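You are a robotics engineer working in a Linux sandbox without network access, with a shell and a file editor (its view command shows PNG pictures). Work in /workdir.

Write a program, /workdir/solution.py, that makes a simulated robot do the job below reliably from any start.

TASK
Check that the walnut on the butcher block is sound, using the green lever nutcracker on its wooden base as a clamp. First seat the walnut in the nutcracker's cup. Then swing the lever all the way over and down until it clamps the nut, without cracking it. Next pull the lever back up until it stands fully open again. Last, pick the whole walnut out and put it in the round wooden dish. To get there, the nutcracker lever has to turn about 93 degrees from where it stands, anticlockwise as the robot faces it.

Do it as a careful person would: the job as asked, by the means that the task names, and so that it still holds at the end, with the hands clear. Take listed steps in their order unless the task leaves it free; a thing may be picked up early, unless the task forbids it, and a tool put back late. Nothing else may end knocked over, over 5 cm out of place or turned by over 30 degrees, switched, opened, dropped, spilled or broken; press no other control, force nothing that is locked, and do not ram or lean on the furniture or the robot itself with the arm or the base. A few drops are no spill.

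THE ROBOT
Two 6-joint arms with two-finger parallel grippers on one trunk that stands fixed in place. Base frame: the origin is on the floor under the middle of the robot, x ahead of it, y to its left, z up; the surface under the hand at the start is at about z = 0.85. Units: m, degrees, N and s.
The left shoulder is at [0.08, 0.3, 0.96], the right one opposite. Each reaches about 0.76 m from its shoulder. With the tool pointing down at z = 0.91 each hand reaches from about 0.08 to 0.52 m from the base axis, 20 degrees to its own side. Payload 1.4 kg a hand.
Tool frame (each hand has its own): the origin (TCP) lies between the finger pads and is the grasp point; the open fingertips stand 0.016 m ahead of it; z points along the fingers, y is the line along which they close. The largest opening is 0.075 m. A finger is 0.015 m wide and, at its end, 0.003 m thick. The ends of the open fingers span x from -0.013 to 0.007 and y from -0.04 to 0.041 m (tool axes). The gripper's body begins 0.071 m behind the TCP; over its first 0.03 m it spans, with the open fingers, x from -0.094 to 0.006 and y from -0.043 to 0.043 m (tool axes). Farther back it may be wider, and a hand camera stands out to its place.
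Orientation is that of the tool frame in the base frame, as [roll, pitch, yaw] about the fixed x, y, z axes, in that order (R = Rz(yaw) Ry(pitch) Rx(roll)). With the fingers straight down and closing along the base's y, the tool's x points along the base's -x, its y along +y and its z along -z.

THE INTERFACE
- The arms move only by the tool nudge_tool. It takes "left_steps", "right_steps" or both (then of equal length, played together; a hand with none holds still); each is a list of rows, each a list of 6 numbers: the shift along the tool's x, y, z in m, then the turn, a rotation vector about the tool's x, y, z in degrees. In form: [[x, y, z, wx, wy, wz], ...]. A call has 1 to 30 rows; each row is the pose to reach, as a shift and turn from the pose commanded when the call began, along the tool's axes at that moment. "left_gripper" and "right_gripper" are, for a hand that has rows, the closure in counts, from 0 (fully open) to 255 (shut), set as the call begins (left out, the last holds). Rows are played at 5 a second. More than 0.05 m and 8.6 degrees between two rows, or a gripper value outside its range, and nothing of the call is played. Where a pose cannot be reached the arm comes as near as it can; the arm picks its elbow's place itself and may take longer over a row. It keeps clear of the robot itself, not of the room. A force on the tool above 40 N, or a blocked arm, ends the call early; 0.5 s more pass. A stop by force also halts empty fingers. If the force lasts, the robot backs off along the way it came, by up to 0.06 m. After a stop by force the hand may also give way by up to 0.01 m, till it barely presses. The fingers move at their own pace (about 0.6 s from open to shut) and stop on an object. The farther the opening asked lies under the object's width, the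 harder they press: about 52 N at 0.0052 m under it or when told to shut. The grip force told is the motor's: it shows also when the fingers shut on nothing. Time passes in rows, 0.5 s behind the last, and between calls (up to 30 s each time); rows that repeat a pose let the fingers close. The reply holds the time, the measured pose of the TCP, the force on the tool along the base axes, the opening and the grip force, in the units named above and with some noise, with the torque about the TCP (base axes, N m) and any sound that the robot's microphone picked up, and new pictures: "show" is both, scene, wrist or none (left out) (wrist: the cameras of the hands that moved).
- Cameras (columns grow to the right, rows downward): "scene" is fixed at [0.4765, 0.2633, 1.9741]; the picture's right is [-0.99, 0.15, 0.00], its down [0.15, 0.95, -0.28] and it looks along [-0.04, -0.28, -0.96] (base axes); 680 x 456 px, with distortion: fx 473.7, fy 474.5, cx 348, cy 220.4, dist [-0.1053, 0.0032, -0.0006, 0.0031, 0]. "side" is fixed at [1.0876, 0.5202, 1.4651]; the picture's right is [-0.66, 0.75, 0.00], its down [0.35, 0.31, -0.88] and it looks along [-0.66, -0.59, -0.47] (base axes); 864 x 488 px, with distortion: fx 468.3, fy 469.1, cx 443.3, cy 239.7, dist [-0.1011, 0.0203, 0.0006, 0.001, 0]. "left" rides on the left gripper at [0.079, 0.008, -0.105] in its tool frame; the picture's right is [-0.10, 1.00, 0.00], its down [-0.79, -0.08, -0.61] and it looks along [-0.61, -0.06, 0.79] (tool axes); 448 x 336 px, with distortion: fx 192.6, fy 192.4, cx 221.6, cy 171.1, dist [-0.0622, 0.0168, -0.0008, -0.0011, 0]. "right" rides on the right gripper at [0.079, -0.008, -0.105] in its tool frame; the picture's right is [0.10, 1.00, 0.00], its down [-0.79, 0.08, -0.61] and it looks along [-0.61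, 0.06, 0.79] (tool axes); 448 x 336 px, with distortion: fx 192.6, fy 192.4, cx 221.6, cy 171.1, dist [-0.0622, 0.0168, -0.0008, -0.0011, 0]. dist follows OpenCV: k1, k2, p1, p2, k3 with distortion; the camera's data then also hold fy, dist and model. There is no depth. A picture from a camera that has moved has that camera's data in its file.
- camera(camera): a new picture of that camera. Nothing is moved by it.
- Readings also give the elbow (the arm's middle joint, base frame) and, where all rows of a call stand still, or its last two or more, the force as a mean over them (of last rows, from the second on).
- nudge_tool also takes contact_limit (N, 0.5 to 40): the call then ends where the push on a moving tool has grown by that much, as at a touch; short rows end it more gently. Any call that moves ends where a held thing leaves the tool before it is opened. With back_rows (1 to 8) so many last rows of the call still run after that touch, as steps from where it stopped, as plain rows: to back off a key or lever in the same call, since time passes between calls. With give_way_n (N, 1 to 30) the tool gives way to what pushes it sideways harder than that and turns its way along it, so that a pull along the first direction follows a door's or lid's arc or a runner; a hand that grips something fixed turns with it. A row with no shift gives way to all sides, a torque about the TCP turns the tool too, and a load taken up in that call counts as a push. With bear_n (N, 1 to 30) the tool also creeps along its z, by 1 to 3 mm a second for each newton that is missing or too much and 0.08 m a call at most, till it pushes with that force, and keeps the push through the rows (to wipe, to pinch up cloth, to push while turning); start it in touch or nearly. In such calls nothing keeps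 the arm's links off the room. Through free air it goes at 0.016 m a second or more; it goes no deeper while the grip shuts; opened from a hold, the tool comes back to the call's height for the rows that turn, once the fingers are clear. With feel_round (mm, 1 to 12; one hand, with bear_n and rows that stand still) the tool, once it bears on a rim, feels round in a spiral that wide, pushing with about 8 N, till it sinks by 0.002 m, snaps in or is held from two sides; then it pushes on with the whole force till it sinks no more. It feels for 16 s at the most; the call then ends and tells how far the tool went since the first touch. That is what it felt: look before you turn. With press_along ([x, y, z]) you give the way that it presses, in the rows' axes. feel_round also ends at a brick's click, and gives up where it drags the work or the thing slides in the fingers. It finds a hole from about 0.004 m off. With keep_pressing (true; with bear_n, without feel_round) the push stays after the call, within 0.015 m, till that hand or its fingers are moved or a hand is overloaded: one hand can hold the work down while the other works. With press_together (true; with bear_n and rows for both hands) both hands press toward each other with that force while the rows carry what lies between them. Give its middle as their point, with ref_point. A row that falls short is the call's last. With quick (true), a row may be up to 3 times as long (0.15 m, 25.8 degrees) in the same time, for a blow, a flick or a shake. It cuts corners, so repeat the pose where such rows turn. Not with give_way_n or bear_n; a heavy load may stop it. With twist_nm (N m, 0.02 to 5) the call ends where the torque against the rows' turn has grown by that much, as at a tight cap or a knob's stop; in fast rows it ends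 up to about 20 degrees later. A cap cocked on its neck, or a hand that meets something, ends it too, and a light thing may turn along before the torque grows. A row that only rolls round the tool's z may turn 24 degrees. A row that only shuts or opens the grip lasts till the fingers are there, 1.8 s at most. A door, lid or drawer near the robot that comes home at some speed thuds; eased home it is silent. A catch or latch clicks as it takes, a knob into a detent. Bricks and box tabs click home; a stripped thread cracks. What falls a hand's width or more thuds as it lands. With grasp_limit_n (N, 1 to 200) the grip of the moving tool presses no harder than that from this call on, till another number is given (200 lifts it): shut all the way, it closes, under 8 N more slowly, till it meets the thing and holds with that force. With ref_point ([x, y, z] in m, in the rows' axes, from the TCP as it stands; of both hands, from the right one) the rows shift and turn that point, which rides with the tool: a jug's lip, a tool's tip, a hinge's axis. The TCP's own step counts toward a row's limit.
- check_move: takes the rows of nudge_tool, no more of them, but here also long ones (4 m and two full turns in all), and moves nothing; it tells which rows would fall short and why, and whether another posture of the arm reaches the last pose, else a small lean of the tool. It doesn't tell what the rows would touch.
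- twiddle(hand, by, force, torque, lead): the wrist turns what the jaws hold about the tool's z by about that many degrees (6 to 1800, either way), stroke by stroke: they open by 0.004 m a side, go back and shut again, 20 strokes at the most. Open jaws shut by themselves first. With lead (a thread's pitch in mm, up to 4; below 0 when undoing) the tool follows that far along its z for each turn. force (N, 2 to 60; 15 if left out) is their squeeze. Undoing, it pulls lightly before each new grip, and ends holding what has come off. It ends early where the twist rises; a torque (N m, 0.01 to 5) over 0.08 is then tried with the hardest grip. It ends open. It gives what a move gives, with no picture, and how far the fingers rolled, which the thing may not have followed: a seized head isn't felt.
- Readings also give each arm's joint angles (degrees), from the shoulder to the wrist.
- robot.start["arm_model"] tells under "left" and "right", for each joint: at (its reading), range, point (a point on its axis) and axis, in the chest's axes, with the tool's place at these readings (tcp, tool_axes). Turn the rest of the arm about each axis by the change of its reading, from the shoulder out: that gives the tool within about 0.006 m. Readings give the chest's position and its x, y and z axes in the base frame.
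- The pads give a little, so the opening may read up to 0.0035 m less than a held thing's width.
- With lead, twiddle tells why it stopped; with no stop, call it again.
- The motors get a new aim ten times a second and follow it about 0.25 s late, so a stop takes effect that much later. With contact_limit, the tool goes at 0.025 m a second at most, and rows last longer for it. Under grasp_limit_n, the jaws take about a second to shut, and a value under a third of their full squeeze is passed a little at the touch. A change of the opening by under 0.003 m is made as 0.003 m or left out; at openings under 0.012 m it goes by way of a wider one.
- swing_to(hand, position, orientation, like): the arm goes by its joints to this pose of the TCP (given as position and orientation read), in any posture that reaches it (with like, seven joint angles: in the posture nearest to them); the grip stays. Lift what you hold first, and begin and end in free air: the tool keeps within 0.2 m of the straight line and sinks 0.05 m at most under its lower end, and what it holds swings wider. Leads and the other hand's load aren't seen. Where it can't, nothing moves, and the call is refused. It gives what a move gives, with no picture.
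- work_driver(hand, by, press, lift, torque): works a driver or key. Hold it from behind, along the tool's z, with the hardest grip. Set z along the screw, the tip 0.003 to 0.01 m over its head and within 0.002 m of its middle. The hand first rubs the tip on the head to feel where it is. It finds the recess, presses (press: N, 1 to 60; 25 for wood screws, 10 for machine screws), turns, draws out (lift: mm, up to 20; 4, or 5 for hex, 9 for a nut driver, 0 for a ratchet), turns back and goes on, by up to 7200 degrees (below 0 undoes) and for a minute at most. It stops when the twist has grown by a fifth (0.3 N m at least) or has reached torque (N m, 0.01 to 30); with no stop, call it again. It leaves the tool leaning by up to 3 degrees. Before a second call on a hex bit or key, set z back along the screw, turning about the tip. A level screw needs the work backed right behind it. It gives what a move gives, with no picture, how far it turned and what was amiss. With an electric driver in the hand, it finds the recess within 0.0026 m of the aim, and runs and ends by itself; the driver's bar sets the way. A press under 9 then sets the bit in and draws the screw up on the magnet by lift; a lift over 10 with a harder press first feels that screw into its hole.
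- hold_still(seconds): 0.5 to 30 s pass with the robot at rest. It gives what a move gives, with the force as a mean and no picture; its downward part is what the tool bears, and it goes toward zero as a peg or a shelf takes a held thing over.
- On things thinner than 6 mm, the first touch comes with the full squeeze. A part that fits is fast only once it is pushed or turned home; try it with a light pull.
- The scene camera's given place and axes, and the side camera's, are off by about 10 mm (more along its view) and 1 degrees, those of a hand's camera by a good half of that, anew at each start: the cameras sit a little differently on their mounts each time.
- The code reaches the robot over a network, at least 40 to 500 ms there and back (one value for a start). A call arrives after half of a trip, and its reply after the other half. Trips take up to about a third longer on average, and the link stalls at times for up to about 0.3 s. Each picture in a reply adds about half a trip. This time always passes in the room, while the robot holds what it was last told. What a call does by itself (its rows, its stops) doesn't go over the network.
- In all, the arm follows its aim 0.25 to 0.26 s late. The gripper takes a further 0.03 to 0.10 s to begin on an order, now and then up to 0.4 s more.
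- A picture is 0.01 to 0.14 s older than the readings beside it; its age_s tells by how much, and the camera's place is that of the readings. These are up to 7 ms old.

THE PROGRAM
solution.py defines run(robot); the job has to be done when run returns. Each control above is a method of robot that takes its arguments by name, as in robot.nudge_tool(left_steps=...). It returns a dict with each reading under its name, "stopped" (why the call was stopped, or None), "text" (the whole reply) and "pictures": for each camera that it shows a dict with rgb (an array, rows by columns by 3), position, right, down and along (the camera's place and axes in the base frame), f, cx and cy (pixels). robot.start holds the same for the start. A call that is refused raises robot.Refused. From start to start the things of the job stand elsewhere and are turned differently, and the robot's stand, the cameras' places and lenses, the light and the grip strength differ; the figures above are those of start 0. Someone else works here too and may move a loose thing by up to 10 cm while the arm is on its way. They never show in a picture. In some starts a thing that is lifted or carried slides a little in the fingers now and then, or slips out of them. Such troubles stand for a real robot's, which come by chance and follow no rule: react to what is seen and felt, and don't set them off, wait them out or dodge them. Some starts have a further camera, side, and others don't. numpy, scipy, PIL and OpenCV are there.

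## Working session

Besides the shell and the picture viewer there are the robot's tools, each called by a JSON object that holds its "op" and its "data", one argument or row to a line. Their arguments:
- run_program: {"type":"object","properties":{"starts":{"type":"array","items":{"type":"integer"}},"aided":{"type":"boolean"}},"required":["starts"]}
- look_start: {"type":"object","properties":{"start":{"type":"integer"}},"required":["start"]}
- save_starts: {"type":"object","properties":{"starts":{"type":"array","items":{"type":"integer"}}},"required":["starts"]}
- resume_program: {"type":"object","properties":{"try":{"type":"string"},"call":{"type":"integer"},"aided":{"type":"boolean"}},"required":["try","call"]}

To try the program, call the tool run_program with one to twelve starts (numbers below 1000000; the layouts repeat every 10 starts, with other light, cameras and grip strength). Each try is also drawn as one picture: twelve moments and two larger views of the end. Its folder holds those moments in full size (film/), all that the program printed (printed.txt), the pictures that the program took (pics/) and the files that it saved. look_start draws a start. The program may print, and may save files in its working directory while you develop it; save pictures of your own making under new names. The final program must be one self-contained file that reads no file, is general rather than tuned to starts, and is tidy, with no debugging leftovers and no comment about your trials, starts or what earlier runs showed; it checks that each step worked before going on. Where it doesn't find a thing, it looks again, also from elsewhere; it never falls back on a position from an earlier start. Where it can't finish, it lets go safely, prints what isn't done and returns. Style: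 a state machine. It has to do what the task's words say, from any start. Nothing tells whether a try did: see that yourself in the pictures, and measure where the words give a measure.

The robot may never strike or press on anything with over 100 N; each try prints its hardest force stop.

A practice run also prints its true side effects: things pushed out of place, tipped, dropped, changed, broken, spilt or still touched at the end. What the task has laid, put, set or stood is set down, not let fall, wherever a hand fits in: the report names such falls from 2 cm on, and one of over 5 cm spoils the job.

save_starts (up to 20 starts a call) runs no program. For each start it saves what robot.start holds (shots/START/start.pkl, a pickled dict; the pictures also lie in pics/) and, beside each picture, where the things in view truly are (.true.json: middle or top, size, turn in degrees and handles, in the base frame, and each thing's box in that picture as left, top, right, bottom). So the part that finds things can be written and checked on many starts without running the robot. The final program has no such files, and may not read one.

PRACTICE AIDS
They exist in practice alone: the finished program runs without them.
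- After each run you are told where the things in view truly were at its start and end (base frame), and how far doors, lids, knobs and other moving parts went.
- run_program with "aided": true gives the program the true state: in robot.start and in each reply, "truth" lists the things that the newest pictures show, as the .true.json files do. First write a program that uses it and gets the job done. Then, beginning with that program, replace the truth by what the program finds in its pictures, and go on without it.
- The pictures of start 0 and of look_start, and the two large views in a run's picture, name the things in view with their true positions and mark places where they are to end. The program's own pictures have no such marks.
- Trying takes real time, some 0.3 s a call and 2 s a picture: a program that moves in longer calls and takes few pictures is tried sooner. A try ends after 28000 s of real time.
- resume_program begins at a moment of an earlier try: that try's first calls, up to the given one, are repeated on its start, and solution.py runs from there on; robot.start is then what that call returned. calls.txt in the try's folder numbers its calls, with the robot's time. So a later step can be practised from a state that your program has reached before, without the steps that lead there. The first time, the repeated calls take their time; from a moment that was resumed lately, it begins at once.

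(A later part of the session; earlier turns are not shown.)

{"op": "run_program", "data": {
  "starts": [1050,121,44,48,43,2061],
  "aided": true
}}

```text
start 1050: the program ran to its end; ended at 281 s after 139 calls; force stops 0; side effects: none; picture: runs/015_start1050/film.png
truly, at the start (base frame, m): walnut middle [0.589, 0.304, 0.865], turned 76.0 degrees; nutcracker cup top [0.54, -0.03, 0.871], turned 90.0 degrees; nutcracker lever middle [0.54, -0.093, 1.043], turned to 95.0 degrees (shut -9.0, open 95.0); nut dish middle [0.55, -0.328, 0.866], turned 160.0 degrees; lever nutcracker middle [0.54, 0.05, 0.883], turned 90.0 degrees; flour crock middle [0.49, -0.697, 0.995], turned 180.0 degrees; butter churn middle [0.82, 0.32, 0.938], turned -90.0 degrees; churn crank middle [0.82, 0.297, 0.971], turned to -0.0 degrees (shut 0.0, open 360.0)
truly, at the end (base frame, m): walnut middle [0.543, -0.32, 0.869], turned 8.0 degrees; nutcracker cup top [0.538, -0.031, 0.871], turned 91.0 degrees; nutcracker lever middle [0.539, -0.094, 1.043], turned to 95.0 degrees (shut -9.0, open 95.0); nut dish middle [0.55, -0.328, 0.866], turned 160.0 degrees; flour crock middle [0.49, -0.697, 0.995], turned 180.0 degrees; crock lid middle [0.49, -0.697, 1.174], turned 180.0 degrees
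truly, parts that move: nutcracker lever turns from -9 (shut) to 95 (open) degrees: 95 at the start, 1.8 to 95 on the way, 95 at the end; churn crank turns from 0 (shut) to 360 (open) degrees: -0 at the start, -0 to -0 on the way, -0 at the end; coffee mill crank turns from 0 (shut) to 360 (open) degrees: 0 at the start, 0 to 0 on the way, 0 at the end
mode none
Done: the walnut was clamped, the lever stands open and the walnut lies in the dish.

start 121: the program ran to its end; ended at 198 s after 110 calls; force stops 0; side effects: none; picture: runs/015_start121/film.png
truly, at the start (base frame, m): walnut middle [0.526, 0.168, 0.865], turned -16.0 degrees; nutcracker cup top [0.54, -0.13, 0.871], turned 90.0 degrees; nutcracker lever middle [0.54, -0.193, 1.043], turned to 95.0 degrees (shut -9.0, open 95.0); nut dish middle [0.622, -0.347, 0.866], turned 114.0 degrees; lever nutcracker middle [0.54, -0.05, 0.883], turned 90.0 degrees; tin cup middle [0.797, -0.47, 0.892], turned -180.0 degrees; butter churn middle [0.82, 0.22, 0.938], turned -90.0 degrees; churn crank middle [0.82, 0.197, 0.971], turned to -0.0 degrees (shut 0.0, open 360.0)
truly, at the end (base frame, m): walnut middle [0.616, -0.346, 0.87], turned -16.0 degrees; nutcracker cup top [0.541, -0.128, 0.871], turned 89.0 degrees; nutcracker lever middle [0.54, -0.191, 1.043], turned to 95.0 degrees (shut -9.0, open 95.0); nut dish middle [0.622, -0.347, 0.866], turned 114.0 degrees
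truly, parts that move: nutcracker lever turns from -9 (shut) to 95 (open) degrees: 95 at the start, 1.6 to 95 on the way, 95 at the end; churn crank turns from 0 (shut) to 360 (open) degrees: -0 at the start, -0 to -0 on the way, -0 at the end; coffee mill crank turns from 0 (shut) to 360 (open) degrees: 0 at the start, 0 to 0 on the way, 0 at the end
mode none
Done: the walnut was clamped, the lever stands open and the walnut lies in the dish.

start 44: the program ran to its end; ended at 234 s after 144 calls; force stops 0; side effects: none; picture: runs/015_start44/film.png
truly, at the start (base frame, m): walnut middle [0.403, 0.234, 0.865], turned 33.0 degrees; nutcracker cup top [0.54, -0.03, 0.871], turned 90.0 degrees; nutcracker lever middle [0.54, -0.093, 1.043], turned to 95.0 degrees (shut -9.0, open 95.0); nut dish middle [0.619, -0.215, 0.866], turned 176.0 degrees; lever nutcracker middle [0.54, 0.05, 0.883], turned 90.0 degrees; tin cup middle [0.797, -0.37, 0.892], turned -180.0 degrees; flour crock middle [0.49, -0.697, 0.995], turned 180.0 degrees; butter churn middle [0.82, 0.32, 0.938], turned -90.0 degrees; churn crank middle [0.82, 0.297, 0.971], turned to -0.0 degrees (shut 0.0, open 360.0)
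truly, at the end (base frame, m): walnut middle [0.616, -0.216, 0.869], turned 3.0 degrees; nutcracker cup top [0.54, -0.033, 0.871], turned 91.0 degrees; nutcracker lever middle [0.542, -0.096, 1.043], turned to 95.0 degrees (shut -9.0, open 95.0); nut dish middle [0.619, -0.215, 0.866], turned 176.0 degrees; flour crock middle [0.49, -0.697, 0.995], turned 180.0 degrees; crock lid middle [0.49, -0.697, 1.174], turned 180.0 degrees
truly, parts that move: nutcracker lever turns from -9 (shut) to 95 (open) degrees: 95 at the start, 1.6 to 95 on the way, 95 at the end; churn crank turns from 0 (shut) to 360 (open) degrees: -0 at the start, -0 to -0 on the way, -0 at the end; coffee mill crank turns from 0 (shut) to 360 (open) degrees: 0 at the start, 0 to 0 on the way, 0 at the end
mode none
Done: the walnut was clamped, the lever stands open and the walnut lies in the dish.

start 48: the program ran to its end; ended at 221 s after 143 calls; force stops 0; side effects: none; picture: runs/015_start48/film.png
truly, at the start (base frame, m): walnut middle [0.59, 0.255, 0.865], turned 129.0 degrees; nutcracker cup top [0.54, -0.03, 0.871], turned 90.0 degrees; nutcracker lever middle [0.54, -0.093, 1.043], turned to 95.0 degrees (shut -9.0, open 95.0); nut dish middle [0.58, -0.304, 0.866], turned -75.0 degrees; lever nutcracker middle [0.54, 0.05, 0.883], turned 90.0 degrees; flour crock middle [0.49, -0.697, 0.995], turned 180.0 degrees; butter churn middle [0.82, 0.32, 0.938], turned -90.0 degrees; churn crank middle [0.82, 0.297, 0.971], turned to -0.0 degrees (shut 0.0, open 360.0)
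truly, at the end (base frame, m): walnut middle [0.553, -0.307, 0.869], turned 98.0 degrees; nutcracker cup top [0.538, -0.032, 0.871], turned 91.0 degrees; nutcracker lever middle [0.539, -0.095, 1.043], turned to 95.0 degrees (shut -9.0, open 95.0); nut dish middle [0.58, -0.304, 0.866], turned -75.0 degrees; flour crock middle [0.49, -0.697, 0.995], turned 180.0 degrees; crock lid middle [0.49, -0.697, 1.174], turned 180.0 degrees; lever nutcracker middle [0.536, 0.048, 0.883], turned 91.0 degrees
truly, parts that move: nutcracker lever turns from -9 (shut) to 95 (open) degrees: 95 at the start, 1.6 to 95 on the way, 95 at the end; churn crank turns from 0 (shut) to 360 (open) degrees: -0 at the start, -0 to -0 on the way, -0 at the end; coffee mill crank turns from 0 (shut) to 360 (open) degrees: 0 at the start, 0 to 0 on the way, 0 at the end
mode none
Done: the walnut was clamped, the lever stands open and the walnut lies in the dish.

start 43: the program ran to its end; ended at 226 s after 143 calls; force stops 0; side effects: none; picture: runs/015_start43/film.png
truly, at the start (base frame, m): walnut middle [0.51, 0.278, 0.865], turned 48.0 degrees; nutcracker cup top [0.54, -0.08, 0.871], turned 90.0 degrees; nutcracker lever middle [0.54, -0.143, 1.043], turned to 95.0 degrees (shut -9.0, open 95.0); nut dish middle [0.585, -0.313, 0.866], turned 39.0 degrees; lever nutcracker middle [0.54, 0.0, 0.883], turned 90.0 degrees; tin cup middle [0.797, -0.42, 0.892], turned -180.0 degrees
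truly, at the end (base frame, m): walnut middle [0.584, -0.315, 0.87], turned -2.0 degrees; nutcracker cup top [0.54, -0.08, 0.871], turned 90.0 degrees; nutcracker lever middle [0.54, -0.143, 1.043], turned to 95.0 degrees (shut -9.0, open 95.0); nut dish middle [0.585, -0.313, 0.866], turned 39.0 degrees; flour crock middle [0.49, -0.747, 0.995], turned 180.0 degrees; crock lid middle [0.49, -0.747, 1.174], turned 180.0 degrees
truly, parts that move: nutcracker lever turns from -9 (shut) to 95 (open) degrees: 95 at the start, 1.6 to 95 on the way, 95 at the end; churn crank turns from 0 (shut) to 360 (open) degrees: -0 at the start, -0 to -0 on the way, -0 at the end; coffee mill crank turns from 0 (shut) to 360 (open) degrees: 0 at the start, 0 to 0 on the way, 0 at the end
mode none
Done: the walnut was clamped, the lever stands open and the walnut lies in the dish.

start 2061: the program ran to its end; ended at 269 s after 143 calls; force stops 0; side effects: none; picture: runs/015_start2061/film.png
truly, at the start (base frame, m): walnut middle [0.526, 0.168, 0.865], turned -16.0 degrees; nutcracker cup top [0.54, -0.13, 0.871], turned 90.0 degrees; nutcracker lever middle [0.54, -0.193, 1.043], turned to 95.0 degrees (shut -9.0, open 95.0); nut dish middle [0.622, -0.347, 0.866], turned 114.0 degrees; lever nutcracker middle [0.54, -0.05, 0.883], turned 90.0 degrees; tin cup middle [0.797, -0.47, 0.892], turned -180.0 degrees; butter churn middle [0.82, 0.22, 0.938], turned -90.0 degrees; churn crank middle [0.82, 0.197, 0.971], turned to -0.0 degrees (shut 0.0, open 360.0)
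truly, at the end (base frame, m): walnut middle [0.625, -0.351, 0.87], turned -51.0 degrees; nutcracker cup top [0.541, -0.127, 0.871], turned 89.0 degrees; nutcracker lever middle [0.54, -0.189, 1.043], turned to 95.0 degrees (shut -9.0, open 95.0); nut dish middle [0.622, -0.347, 0.866], turned 114.0 degrees
truly, parts that move: nutcracker lever turns from -9 (shut) to 95 (open) degrees: 95 at the start, 1.6 to 95 on the way, 95 at the end; churn crank turns from 0 (shut) to 360 (open) degrees: -0 at the start, -0 to -0 on the way, -0 at the end; coffee mill crank turns from 0 (shut) to 360 (open) degrees: 0 at the start, 0 to 0 on the way, 0 at the end
mode none
Done: the walnut was clamped, the lever stands open and the walnut lies in the dish.
```

```bash
cd /workdir && sh build.sh; wc -l main.py; cat src/a_base.py src/b_view.py
```

```text
1283 main.py
"""Check a walnut in a lever nutcracker, then put it in the wooden dish.

The fixed cameras give rough places. Each hand then corrects its own pose by fitting the
outlines of its fingers and of the nutcracker in its own pictures, and a small planner picks
grips and paths that keep clear of the standing lever. The job itself is the state machine Job.
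"""
import itertools

import cv2
import numpy as np
from scipy.spatial.transform import Rotation

# Sizes in m, angles in degrees. The nutcracker's frame has its origin on the table under the
# cup's middle and its x along the board, away from the hinge.
TABLE = 0.85
BOARD_X, BOARD_Y, BOARD_TOP = (-0.08, 0.24), (-0.05, 0.05), 0.0167
CUP_X, CUP_Y, CUP_FLOOR, CUP_RIM = (-0.0252, 0.0252), (-0.0267, 0.0267), 0.022, 0.030
HINGE = (-0.038, 0.0, 0.055)
LEVER_OPEN, LEVER_ON_NUT = 95.0, 2.0
HANDLE, HANDLE_SLANT, HANDLE_RADIUS = (0.228, 0.0, 0.028), 7.0, 0.012
DISH_RADIUS, DISH_RIM, DISH_FLOOR_RADIUS, DISH_FLOOR = 0.085, 0.032, 0.058, 0.0045
NUT_RADIUS = 0.0145
SHOULDER, REACH, WORK_AREA = (0.08, 0.3), 0.66, ((0.34, 0.72), (-0.48, 0.48))
MAX_OPENING, HOVER = 0.075, 0.03
UP = np.array([0.0, 0.0, 1.0])


class Setback(Exception):
    """A step did not work; the job goes on from a fresh look at the table."""


# ---------------------------------------------------------------- geometry

def ramp(x, zero, one):
    return np.clip((x - zero) / (one - zero), 0, 1)


def turn(vector):
    return Rotation.from_rotvec(vector).as_matrix()


def turn_vector(matrix):
    return Rotation.from_matrix(matrix).as_rotvec()


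def about(axis, degrees):
    return Rotation.from_euler(axis, degrees, degrees=True).as_matrix()


def pose(position=(0, 0, 0), rotation=np.eye(3)):
    result = np.eye(4)
    result[:3, :3], result[:3, 3] = rotation, position
    return result


def inverse(frame):
    return pose(-frame[:3, :3].T @ frame[:3, 3], frame[:3, :3].T)


def apply(frame, points):
    return np.asarray(points) @ frame[:3, :3].T + frame[:3, 3]


def shifted(frame, shift):
    return pose(frame[:3, 3] + shift, frame[:3, :3])


def displaced(frame, change):
    """The frame shifted by change[:3] and turned about its own origin by change[3:]."""
    return pose(frame[:3, 3] + change[:3], turn(change[3:]) @ frame[:3, :3])


def difference(to, start):
    """The change that displaces start to to."""
    return np.r_[to[:3, 3] - start[:3, 3], turn_vector(to[:3, :3] @ start[:3, :3].T)]


def between(start, to, step, degrees=6.0):
    """Evenly spaced poses after start, up to and including to."""
    change = difference(to, start)
    count = max(1, int(np.ceil(max(np.linalg.norm(change[:3]) / step,
                                   np.degrees(np.linalg.norm(change[3:])) / degrees))))
    return [displaced(start, change * k / count) for k in range(1, count + 1)]


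def across(ray):
    """Two unit vectors, as rows, that are square to the ray and to each other."""
    return np.linalg.svd([ray])[2][1:]


def tilt_of(tool):
    return np.degrees(np.arccos(-tool[2, 2]))


def pointing(heading, tilt):
    """Tool axes for fingers that close level and lean from straight down toward heading."""
    return about("z", heading) @ about("y", -tilt) @ np.diag([-1.0, 1.0, -1.0])


def lever_frame(angle):
    return pose(HINGE, about("y", -angle))


# ---------------------------------------------------------------- shapes, as convex parts

def box(xs, ys, zs):
    return np.array(list(itertools.product(xs, ys, zs)), float)


def rounded_box(xs, ys, zs, corner, edge):
    levels = [(zs[0], edge), (zs[0] + 0.3 * edge, 0.3 * edge), (zs[0] + edge, 0),
              (zs[1] - edge, 0), (zs[1] - 0.3 * edge, 0.3 * edge), (zs[1], edge)]
    centres = [(xs[1] - corner, ys[1] - corner), (xs[0] + corner, ys[1] - corner),
               (xs[0] + corner, ys[0] + corner), (xs[1] - corner, ys[0] + corner)]
    return np.array([(x + (corner - inset) * np.cos(a), y + (corner - inset) * np.sin(a), z)
                     for z, inset in levels for k, (x, y) in enumerate(centres)
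                     for a in np.radians(90 * k + np.arange(0, 91, 30))])


def rod(start, end, radius):
    along = np.subtract(end, start)
    square = np.cross(along, (0, 1, 0)) / np.linalg.norm(along)
    angles = np.arange(12) * np.pi / 6
    ring = radius * (np.outer(np.cos(angles), square) + np.outer(np.sin(angles), (0, 1, 0)))
    return np.vstack([ring + start, ring + end])


POSTS = ((-0.0486, -0.0274), (-0.0165, 0.0165), (BOARD_TOP, 0.066))
LEVER_BAR = ((-0.005, 0.147), (-0.0075, 0.0075), (-0.0057, 0.0057))
LEVER_JAW = ((0.0186, 0.0575), (-0.019, 0.019), (-0.0057, 0.001))
LEVER_CRANK = ((0.144, 0, 0), (0.184, 0, 0.0307), 0.0056)
LEVER_HANDLE = ((0.187, 0, 0.023), (0.269, 0, 0.033), HANDLE_RADIUS)


def lever_parts(angle):
    frame = lever_frame(angle)
    return [("green", apply(frame, box(*LEVER_BAR))), ("green", apply(frame, box(*LEVER_JAW))),
            ("green", apply(frame, rod(*LEVER_CRANK))), ("cover", apply(frame, rod(*LEVER_HANDLE)))]


def base_parts():
    return [("board", rounded_box(BOARD_X, BOARD_Y, (0, BOARD_TOP), 0.0056, 0.0055)),
            ("green", rounded_box(CUP_X, CUP_Y, (0.016, CUP_RIM), 0.009, 0.0033))] + [
        ("green", box(POSTS[0], (side * 0.011, side * POSTS[1][1]), POSTS[2])) for side in (-1, 1)]


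def dish_parts():
    angles = np.arange(36) * np.pi / 18
    rings = [np.c_[radius * np.cos(angles), radius * np.sin(angles), np.full(36, z)]
             for radius, z in ((DISH_RADIUS, DISH_RIM - 0.002), (DISH_FLOOR_RADIUS, 0))]
    return [("board", np.vstack(rings))]


def finger_parts(opening):
    """The two fingers in the tool's frame; sections are z, front x, back x, inner y, outer y."""
    sections = [(0.016, 0.0059, -0.0057, 0.0, 0.0029), (-0.0131, 0.0067, -0.0343, 0.0014, 0.0077),
                (-0.055, 0.007, -0.06, 0.0014, 0.0249)]
    parts = [("cover", box((-0.094, 0.012), (-0.08, 0.08), (-0.085, -0.047)))]
    for side in (-1, 1):
        rings = [[(x, side * (opening / 2 + y), z) for x, y in
                  ((front, inner), (front, outer), (back, inner), (back, inner + 0.002))]
                 for z, front, back, inner, outer in sections]
        parts += [("finger", np.array(a + b)) for a, b in zip(rings, rings[1:])]
    return parts


def ball(centre, radius):
    points = box(*[(-1, 0.001, 1)] * 3)
    return centre + radius * points / np.maximum(np.linalg.norm(points, axis=1, keepdims=True), 1)


def hand_balls(opening):
    """Rows of x, y, z, radius in the tool's frame that cover the hand and its camera.

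    The fingertips have a negative radius, since they are meant to come close to things."""
    balls = [(x, y, -0.085, 0.015) for x in (-0.008, -0.044, -0.08) for y in (-0.03, 0, 0.03)]
    balls += [(-0.044, 0, z, 0.031) for z in (-0.11, -0.14, -0.17)]
    balls += [(0.082, 0, -0.11, 0.018), (0.05, 0, -0.115, 0.008), (0.02, 0, -0.12, 0.008)]
    for back in np.arange(0, 0.081, 0.008):
        far = np.interp(back, (0, 0.05, 0.068), (-0.007, -0.056, -0.094))
        thick = np.interp(back, (0, 0.03, 0.075), (0.003, 0.008, 0.028))
        radius = np.interp(back, (0, 0.016), (-0.008, 0.001))
        balls += [(x, side * (opening / 2 + y), 0.016 - back, radius) for side in (-1, 1)
                  for x in np.linspace(0.006, far, 3 + int(back / 0.012)) for y in (0, thick)]
    return np.array(balls)


# ---------------------------------------------------------------- pictures and outline fitting

class View:
    """A picture, its camera model and colour maps. from_world maps the room to the camera."""

    def __init__(self, picture):
        axes = np.array([picture["right"], picture["down"], picture["along"]], float).T
        self.from_world = inverse(pose(picture["position"], turn(turn_vector(axes))))
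        self.focal = np.array([picture["f"], picture.get("fy", picture["f"])], float)
        self.on_hand = self.focal[0] < 300
        self.centre = np.array([picture["cx"], picture["cy"]], float)
        self.dist = np.array(picture.get("dist", np.zeros(5)), float)
        self.rgb = cv2.GaussianBlur(np.asarray(picture["rgb"], np.float32), (0, 0), 0.7)
        self.log = np.log(self.rgb + 8)
        r, g, b = np.moveaxis(cv2.GaussianBlur(self.rgb, (0, 0), 0.6), -1, 0)
        self.hue = np.degrees(np.arctan2(3 ** 0.5 * (g - b), 2 * r - g - b))
        self.wood = ramp((r - b) / (r + b + 10), 0.2, 0.35) * ramp(self.hue, 8, 15) * ramp(self.hue, 60, 50)
        self.grey = ramp((r - b) / (r + 10), 0.45, 0.2) * ramp(g, 200, 160)
        green_red = self.log[..., 1] - self.log[..., 0]
        lit_wood = (self.wood > 0.9) & (r > 70)
        of_wood = np.median(green_red[lit_wood]) if lit_wood.sum() > 500 else -0.45
        self.green = (ramp(green_red - of_wood, 0.18, 0.5) * ramp(g, 190, 130)
                      * (0.5 + 0.5 * ramp(self.log[..., 1] - self.log[..., 2], 0, 0.15)))
        self.covers = []

    def pixels(self, points):
        """Pixel places of points given in the camera's frame."""
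        depth = np.maximum(points[..., 2], 1e-3)
        x, y = points[..., 0] / depth, points[..., 1] / depth
        k1, k2, p1, p2, k3 = self.dist
        r2 = np.minimum(x * x + y * y, 2.7 * (192 / self.focal[0]) ** 0.7)
        gain = 1 + r2 * (k1 + r2 * (k2 + r2 * k3))
        return np.stack([x * gain + 2 * p1 * x * y + p2 * (r2 + 2 * x * x),
                         y * gain + p1 * (r2 + 2 * y * y) + 2 * p2 * x * y], -1) * self.focal + self.centre

    def project(self, points):
        return self.pixels(apply(self.from_world, points))

    def shows(self, pixels):
        return np.all((pixels > 3) & (pixels < np.array(self.hue.shape[::-1]) - 4), axis=-1)

    @staticmethod
    def sample(image, pixels):
        flat = np.clip(pixels, -10, 5000).reshape(-1, 2).astype(np.float32)
        grid = np.vstack([flat, np.zeros((256 - len(flat) % 256, 2), np.float32)]).reshape(-1, 256, 2)
        values = cv2.remap(image, grid, None, cv2.INTER_LINEAR, borderMode=cv2.BORDER_REPLICATE)
        return values.reshape((-1,) + image.shape[2:])[:len(flat)].reshape(pixels.shape[:-1] + image.shape[2:])

    def flat(self, points):
        """Pixel places without the lens's distortion, where straight edges stay straight."""
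        return points[..., :2] / np.maximum(points[..., 2:], 0.01) * self.focal[0]

    def hull(self, vertices):
        """Corner indices, outward edge normals and edge offsets of a convex part's outline."""
        corners = self.flat(vertices).astype(np.float32)
        order = cv2.convexHull(corners, returnPoints=False)[:, 0]
        corners = corners[order]
        edges = np.roll(corners, -1, 0) - corners
        normals = np.c_[edges[:, 1], -edges[:, 0]] / (np.linalg.norm(edges, axis=1, keepdims=True) + 1e-9)
        normals *= np.sign(((corners - corners.mean(0)) * normals).sum())
        return order, normals, (corners * normals).sum(1)

    def uncovered(self, points, margin=3):
        """Which points, given in the camera's frame, lie clear of all that covers the view."""
        flat, clear = self.flat(points), np.ones(points.shape[:-1], bool)
        for vertices in self.covers:
            if (vertices[:, 2] > 0.02).all():
                _, normals, offsets = self.hull(vertices)
                clear &= (flat @ normals.T - offsets).max(-1) > margin
        return clear

    def outline(self, parts, to_camera, spacing):
        """Points on the visible outline of the parts, with their pixels, normals and kinds."""
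        placed = [(kind, own, apply(to_camera, own)) for kind, own in parts]
        placed = [(kind, own, seen, self.hull(seen)) for kind, own, seen in placed if (seen[:, 2] > 0.02).sum() > 2]
        found = [(np.zeros((0, 3)), np.zeros((0, 2)), np.zeros((0, 2)), np.zeros(0, str))]
        for kind, own, seen, (order, normals, _) in placed:
            if kind == "cover":
                continue
            following = np.roll(order, -1)
            lengths = np.linalg.norm(self.flat(seen[following]) - self.flat(seen[order]), axis=1)
            ends = np.r_[0, np.cumsum(np.clip(lengths, 1e-6, 600))]
            at = np.arange(spacing / 2, ends[-1], spacing)
            edge = np.searchsorted(ends, at) - 1
            a, b, normal = order[edge], following[edge], normals[edge]
            part = (at - ends[edge]) / np.diff(ends)[edge]
            near, far = np.maximum(seen[a, 2], 0.04), np.maximum(seen[b, 2], 0.04)
            points = own[a] + (own[b] - own[a]) * (part * near / (part * near + (1 - part) * far))[:, None]
            there = apply(to_camera, points)
            pixels = self.pixels(there)
            keep = (there[:, 2] > 0.03) & self.shows(pixels) & self.uncovered(there)
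            for other_kind, other, _, (_, other_normals, offsets) in placed:
                if other is not own and other_kind != "board":
                    outside = ((self.flat(there) + 2.5 * normal) @ other_normals.T - offsets).max(1)
                    keep &= outside > (0 if other_kind == kind else 3)
            along = self.pixels(there + 1e-4 * np.c_[-normal[:, 1], normal[:, 0], 0 * at]) - pixels
            along /= np.linalg.norm(along, axis=1, keepdims=True) + 1e-12
            found.append((points[keep], pixels[keep], np.c_[along[:, 1], -along[:, 0]][keep],
                          np.full(keep.sum(), kind)))
        return [np.concatenate(column) for column in zip(*found)]

    def contrast(self, kinds, inner, outer):
        """From 0 to 1: how well pixel pairs match the two sides of each kind of outline."""
        result = np.zeros(inner.shape[:-1], np.float32)
        for kind in set(kinds):
            chosen = kinds == kind
            a, b = inner[chosen], outer[chosen]
            if kind == "green":
                match = self.sample(self.green, a) - self.sample(self.green, b)
            elif kind == "board":
                match = (ramp(self.sample(self.hue, a) - self.sample(self.hue, b), 0.5, 4)
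                         * self.sample(self.wood, a) * self.sample(self.wood, b))
            else:
                red_in, red_out = self.sample(self.log, a)[..., 0], self.sample(self.log, b)[..., 0]
                match = np.maximum(ramp(red_out - red_in, 0.15, 0.6) * ramp(red_in, 5.0, 4.6),
                                   (self.sample(self.grey, a) - self.sample(self.grey, b)) * self.sample(self.wood, b))
            result[chosen] = np.clip(match, 0, 1)
        return result

    def nearest_edges(self, pixels, normals, kinds, reach):
        """For each outline point, the offset along its normal of the best edge, and its match."""
        offsets = np.arange(-reach - 1, reach + 1.01, 0.5)
        normal = normals[:, None]
        line = pixels[:, None] + normal * offsets[:, None]
        inner, outer = line - 0.75 * normal, line + 0.75 * normal
        slope = np.where((kinds == "board")[:, None],
                         np.maximum(self.sample(self.hue, inner) - self.sample(self.hue, outer), 0),
                         np.linalg.norm(self.sample(self.rgb, inner) - self.sample(self.rgb, outer), axis=-1))
        match = self.contrast(kinds, line - 2 * normal, line + 2 * normal)
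        peak = np.zeros(slope.shape, bool)
        peak[:, 1:-1] = (slope[:, 1:-1] >= slope[:, 2:]) & (slope[:, 1:-1] > slope[:, :-2])
        score = peak * match * np.sqrt(slope) * np.exp(-0.5 * (offsets / (reach + 1)) ** 2)
        row, best = np.arange(len(score)), np.clip(score.argmax(1), 1, len(offsets) - 2)
        before, top, after = slope[row, best - 1], slope[row, best], slope[row, best + 1]
        fine = np.clip(0.25 * (after - before) / (2 * top - before - after + 1e-6), -0.25, 0.25)
        return offsets[best] + fine, match[row, best] * (score[row, best] > 0)


def fit_outline(view, parts, placement, prior):
    """Find the change, of covariance prior, for which placement(change) lays the parts on the picture.

    Returns the change, its covariance, and the number and share of outline points that fit."""
    size, stiffness = len(prior), np.linalg.inv(prior)

    def pixels_and_slopes(change, points):
        pixels = view.pixels(apply(placement(change), points))
        return pixels, np.stack([view.pixels(apply(placement(change + 1e-5 * unit), points)) - pixels
                                 for unit in np.eye(size)], -1) / 1e-5

    def trust(points, kinds):
        """The board's lower edges often lie in shade."""
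        return np.where(kinds == "board", np.where(points[:, 2] < BOARD_TOP / 2, 0.1, 0.5), 1.0)

    change = np.zeros(size)
    draws = np.random.default_rng(0).standard_normal((2000, size)) @ np.linalg.cholesky(prior).T
    draws[0] = 0
    for scale, width in ((1.2, 6), (0.4, 4), (0.15, 3)):
        points, _, normals, kinds = view.outline(parts, placement(change), 6)
        if len(points) < 8:
            return np.zeros(size), prior, 0, 0.0
        pixels, slopes = pixels_and_slopes(change, points)
        tried = pixels[:, None] + np.einsum("nik,ck->nci", slopes, scale * draws)
        match = view.contrast(kinds, tried - 0.6 * width * normals[:, None], tried + width * normals[:, None])
        changes = change + scale * draws
        score = trust(points, kinds) @ (match * view.shows(tried)) - 0.5 * ((changes @ stiffness) * changes).sum(1)
        change = changes[score.argmax()]
    for reach in (6, 5, 4, 3, 2, 2):
        points, pixels, normals, kinds = view.outline(parts, placement(change), 3)
        if len(points) < 8:
            return np.zeros(size), prior, 0, 0.0
        offsets, match = view.nearest_edges(pixels, normals, kinds, reach)
        edges = pixels + normals * offsets[:, None]
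        for _ in range(3):
            pixels, slopes = pixels_and_slopes(change, points)
            rows, miss = np.einsum("ni,nik->nk", normals, slopes), ((edges - pixels) * normals).sum(1)
            weight = 0.5 * match * trust(points, kinds) / (1 + (miss / (0.4 * reach)) ** 2) ** 2
            information = rows.T @ (rows * weight[:, None]) + stiffness
            change = change + np.linalg.solve(information, rows.T @ (weight * miss) - stiffness @ change)
    fits = (match > 0.3) & (np.abs(miss) < 1.3)
    return change, np.linalg.inv(information), int(fits.sum()), np.average(fits, weights=trust(points, kinds))


def spread(shift, degrees):
    """Covariance of a change of pose, from the standard deviations of its parts."""
    return np.diag(np.r_[np.broadcast_to(shift, 3), np.radians(np.broadcast_to(degrees, 3))] ** 2)
```

```bash
cd /workdir && cat src/c_find.py
```

```text
# ---------------------------------------------------------------- finding things

CELL = 0.004
NUT_FAINT, NUT_LIKELY, NUT_PLAIN = 0.6, 0.7, 0.76
PLAN = np.stack(np.meshgrid(np.arange(0.25, 0.9, CELL), np.arange(-0.7, 0.7, CELL), indexing="ij"), -1)
PATCH = np.stack(np.meshgrid(*[np.arange(-65, 66) * CELL] * 2, indexing="ij"), -1)


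def in_reach(points):
    return np.hypot(points[..., 0] - SHOULDER[0], np.abs(points[..., 1]) - SHOULDER[1]) < REACH


def plan_maps(view, height):
    """Where the picture, laid on the plane at this height over the table, shows pale wood and green."""
    pixels = view.project(np.dstack([PLAN, np.full(PLAN.shape[:2], TABLE + height)]))
    hue, wood, green = (view.sample(image, pixels) * view.shows(pixels) for image in (view.hue, view.wood, view.green))
    top = (wood > 0.9).astype(np.float32)
    around = cv2.blur(hue * top, (81, 81)) / (cv2.blur(top, (81, 81)) + 1e-3)
    return (ramp(hue - around, 0, 2.5) * wood).astype(np.float32), green.astype(np.float32)


def mean_under(image, mask):
    return cv2.filter2D(image, -1, mask.astype(np.float32) / mask.sum(), borderType=cv2.BORDER_CONSTANT)


def peak(score):
    return score.max(), PLAN.reshape(-1, 2)[score.argmax()]


def find_cracker(view, lever):
    """The nutcracker's frame, or None. The view's pose is corrected to agree with it."""
    pale, green = plan_maps(view, BOARD_TOP)
    found = []
    for yaw in range(0, 360, 5):
        points = np.dstack([PATCH @ about("z", yaw)[:2, :2], np.zeros(PATCH.shape[:2])])
        board = box_distance(points, BOARD_X, BOARD_Y, (-1, 1))
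        metal = box_distance(points, (POSTS[0][0], CUP_X[1]), CUP_Y, (-1, 1))
        score = (mean_under(pale, (board < 0) & (metal > 0.005)) - mean_under(pale, (board > 0.004) & (board < 0.02))
                 + 0.5 * mean_under(green, metal < 0))
        found.append((*peak(score), yaw))
    _, place, yaw = max(found, key=lambda entry: entry[0])
    frame = pose(np.r_[place, TABLE], about("z", yaw))
    lean = 3.0 if view.on_hand else 0.8
    change, _, count, share = fit_outline(view, base_parts() + lever_parts(lever),
                                          lambda c: view.from_world @ displaced(frame, c),
                                          spread((0.006, 0.006, 0.015), (lean, lean, 2.5)))
    if count < 60 or share < 0.45:
        return None
    level = displaced(frame, change * (1, 1, 0, 0, 0, 1))
    view.from_world = view.from_world @ displaced(frame, change) @ inverse(level)
    return level


def find_lever(view, cracker, guess):
    """The lever's angle in a picture from its side, or None."""
    change, _, count, share = fit_outline(
        view, lever_parts(0), lambda c: view.from_world @ cracker @ lever_frame(guess + c[0]) @ inverse(lever_frame(0)),
        np.array([[15.0 ** 2]]))
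    return guess + change[0] if count > 25 and share > 0.5 else None


def find_dish(view, cracker):
    """The middle of the round wooden dish's foot, or None."""
    pale, _ = plan_maps(view, 0.7 * DISH_RIM)
    points = np.dstack([PLAN, np.full(PLAN.shape[:2], TABLE)])
    from_board = box_distance(apply(inverse(cracker), points), BOARD_X, BOARD_Y, (-1, 1))
    pale[from_board < 0.006] = 0
    radius = np.linalg.norm(PATCH, axis=-1) / DISH_RADIUS
    score = mean_under(pale, (radius > 0.5) & (radius < 0.97)) - mean_under(pale, (radius > 1.08) & (radius < 1.3))
    match, place = peak(score * (from_board > 0.05) * in_reach(points))
    centre = np.r_[place, TABLE]
    change, _, count, share = fit_outline(view, dish_parts(), lambda c: view.from_world @ pose(centre + c),
                                          np.diag([0.006, 0.006, 0.004]) ** 2)
    return centre + change * (1, 1, 0) if match > 0.3 and count > 20 and share > 0.3 else None


def colour_slopes(view, blur):
    """Slopes along the columns and along the rows of the picture's brightness and of two of its tints."""
    r, g, b = np.moveaxis(cv2.GaussianBlur(view.log, (0, 0), blur), -1, 0)
    channels = np.dstack([g, 2.5 * (r - g), g - b])
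    return cv2.Sobel(channels, -1, 1, 0) / 8, cv2.Sobel(channels, -1, 0, 1) / 8


def spokes(view, centres, count):
    """How nuts at these centres would show: the middle pixel, spokes from it to the outline,
    the outline's direction at their ends, and how steeply each spoke points up in the room."""
    seen = apply(view.from_world, centres)
    ray = seen / np.linalg.norm(seen, axis=1, keepdims=True)
    level = np.cross(ray, view.from_world[:3, 2] + 1e-4)
    steepness = np.linalg.norm(level, axis=1, keepdims=True)
    middle, angles = view.pixels(seen), np.arange(count) * 2 * np.pi / count
    aside, up = (view.pixels(seen + NUT_RADIUS * axis / steepness) - middle for axis in (level, np.cross(level, ray)))
    spoke = aside[:, None] * np.cos(angles)[:, None] + up[:, None] * np.sin(angles)[:, None]
    tangent = np.roll(spoke, -1, 1) - np.roll(spoke, 1, 1)
    return middle[:, None], spoke, tangent / np.linalg.norm(tangent, axis=-1, keepdims=True), steepness * np.sin(angles)


def roundness(view, centres):
    """How much each place looks like a walnut: a crisp round outline on a calm ground, with shade under it."""
    gx, gy = colour_slopes(view, 1.0 if view.on_hand else 0.1)
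    power = (gx * gx + gy * gy).sum(-1)
    edges = np.dstack([(gy * gy - gx * gx).sum(-1), -2 * (gx * gy).sum(-1)])
    edges /= power[..., None] + (0.012 if view.on_hand else 0.025) ** 2
    busy, bright = power / (power + 0.04 ** 2), view.log[..., 1].copy()
    middle, spoke, tangent, rise = spokes(view, centres, 24)
    tx, ty = np.moveaxis(tangent, -1, 0)
    doubled = np.stack([tx * tx - ty * ty, 2 * tx * ty], -1)

    def at(image, radius):
        return view.sample(image, middle + radius * spoke)

    inner, *rings = [(at(edges, radius) * doubled).sum(-1) for radius in (0.7, 0.92, 1.02, 1.12, 1.22, 1.32)]
    outline = (np.max(rings, 0) - 0.18 * np.mean(rings, 0) - 0.12 * inner).mean(1)
    inside, around = at(bright, 0.6), at(bright, 1.45)
    shade = (0.75 * np.clip((around * rise).mean(1), -0.15, 0.15) - 0.18 * np.minimum(inside.std(1), 0.4)
             + 0.2 * np.clip(inside.mean(1) - around.min(1), 0, 0.6))
    stands_out = 0.19 * (at(busy, 0.4) - at(busy, 2.3)).mean(1)
    return (outline + shade + stands_out) * (at(view.wood, 0.7).mean(1) > 0.4)


def symmetry(view, centres):
    """From 0 to 1: how well a smooth outline of a walnut's size lies evenly about each centre."""
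    middle, spoke, tangent, _ = spokes(view, centres, 48)
    radii = np.arange(0.88, 1.36, 0.04)
    pixels = middle[:, None] + spoke[:, :, None] * radii[:, None]
    gx, gy = (view.sample(slope, pixels) for slope in colour_slopes(view, 0.4))
    tx, ty = tangent[:, :, None, :1], tangent[:, :, None, 1:]
    edge = np.maximum(np.linalg.norm(gx * ty - gy * tx, axis=-1) - 0.7 * np.linalg.norm(gx * tx + gy * ty, axis=-1), 0)
    edge = edge / (edge + 0.03) * view.sample(view.wood, pixels - 0.18 * spoke[:, :, None])
    total, bend = np.zeros((len(centres), len(radii))), 20 * (radii[:, None] - radii) ** 2
    for pair in np.moveaxis(np.sqrt(edge[:, :24] * edge[:, 24:]), 1, 0):
        total = (total[:, :, None] - bend).max(1) + pair
    return total.max(1) / 24


def find_nut(view, room, least, near=None, radius=0.12):
    """The middle of the walnut, within radius of near or else anywhere in the work area.

    None if nothing there has a roundness of least."""
    spans = WORK_AREA if near is None else [(c - radius, c + radius) for c in near[:2]]
    centres = room.resting(box(*[np.arange(*span, 0.0025) for span in spans], [0]))
    seen = apply(view.from_world, centres)
    centres = centres[in_reach(centres) & room.free(centres) & (seen[:, 2] > 0.05)
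                      & view.shows(view.pixels(seen)) & view.uncovered(seen, 12)]
    if len(centres) == 0:
        return None
    score = roundness(view, centres)
    if near is None:
        for place in room.decoys:
            score -= 0.08 * (np.linalg.norm(centres - place, axis=1) < 0.025)
    else:
        score -= 0.06 * ramp(np.linalg.norm(centres - near, axis=1), 0.025, 0.08)
    if score.max() < least:
        return None
    eye = inverse(view.from_world)[:3, 3]
    ray = centres[score.argmax()] - eye
    rays = ray + box(*[np.arange(-0.007, 0.0071, 0.0007)] * 2, [0])[:, :2] @ across(ray)
    best = rays[symmetry(view, eye + rays).argmax()]
    return eye + best * ray[2] / best[2]
```

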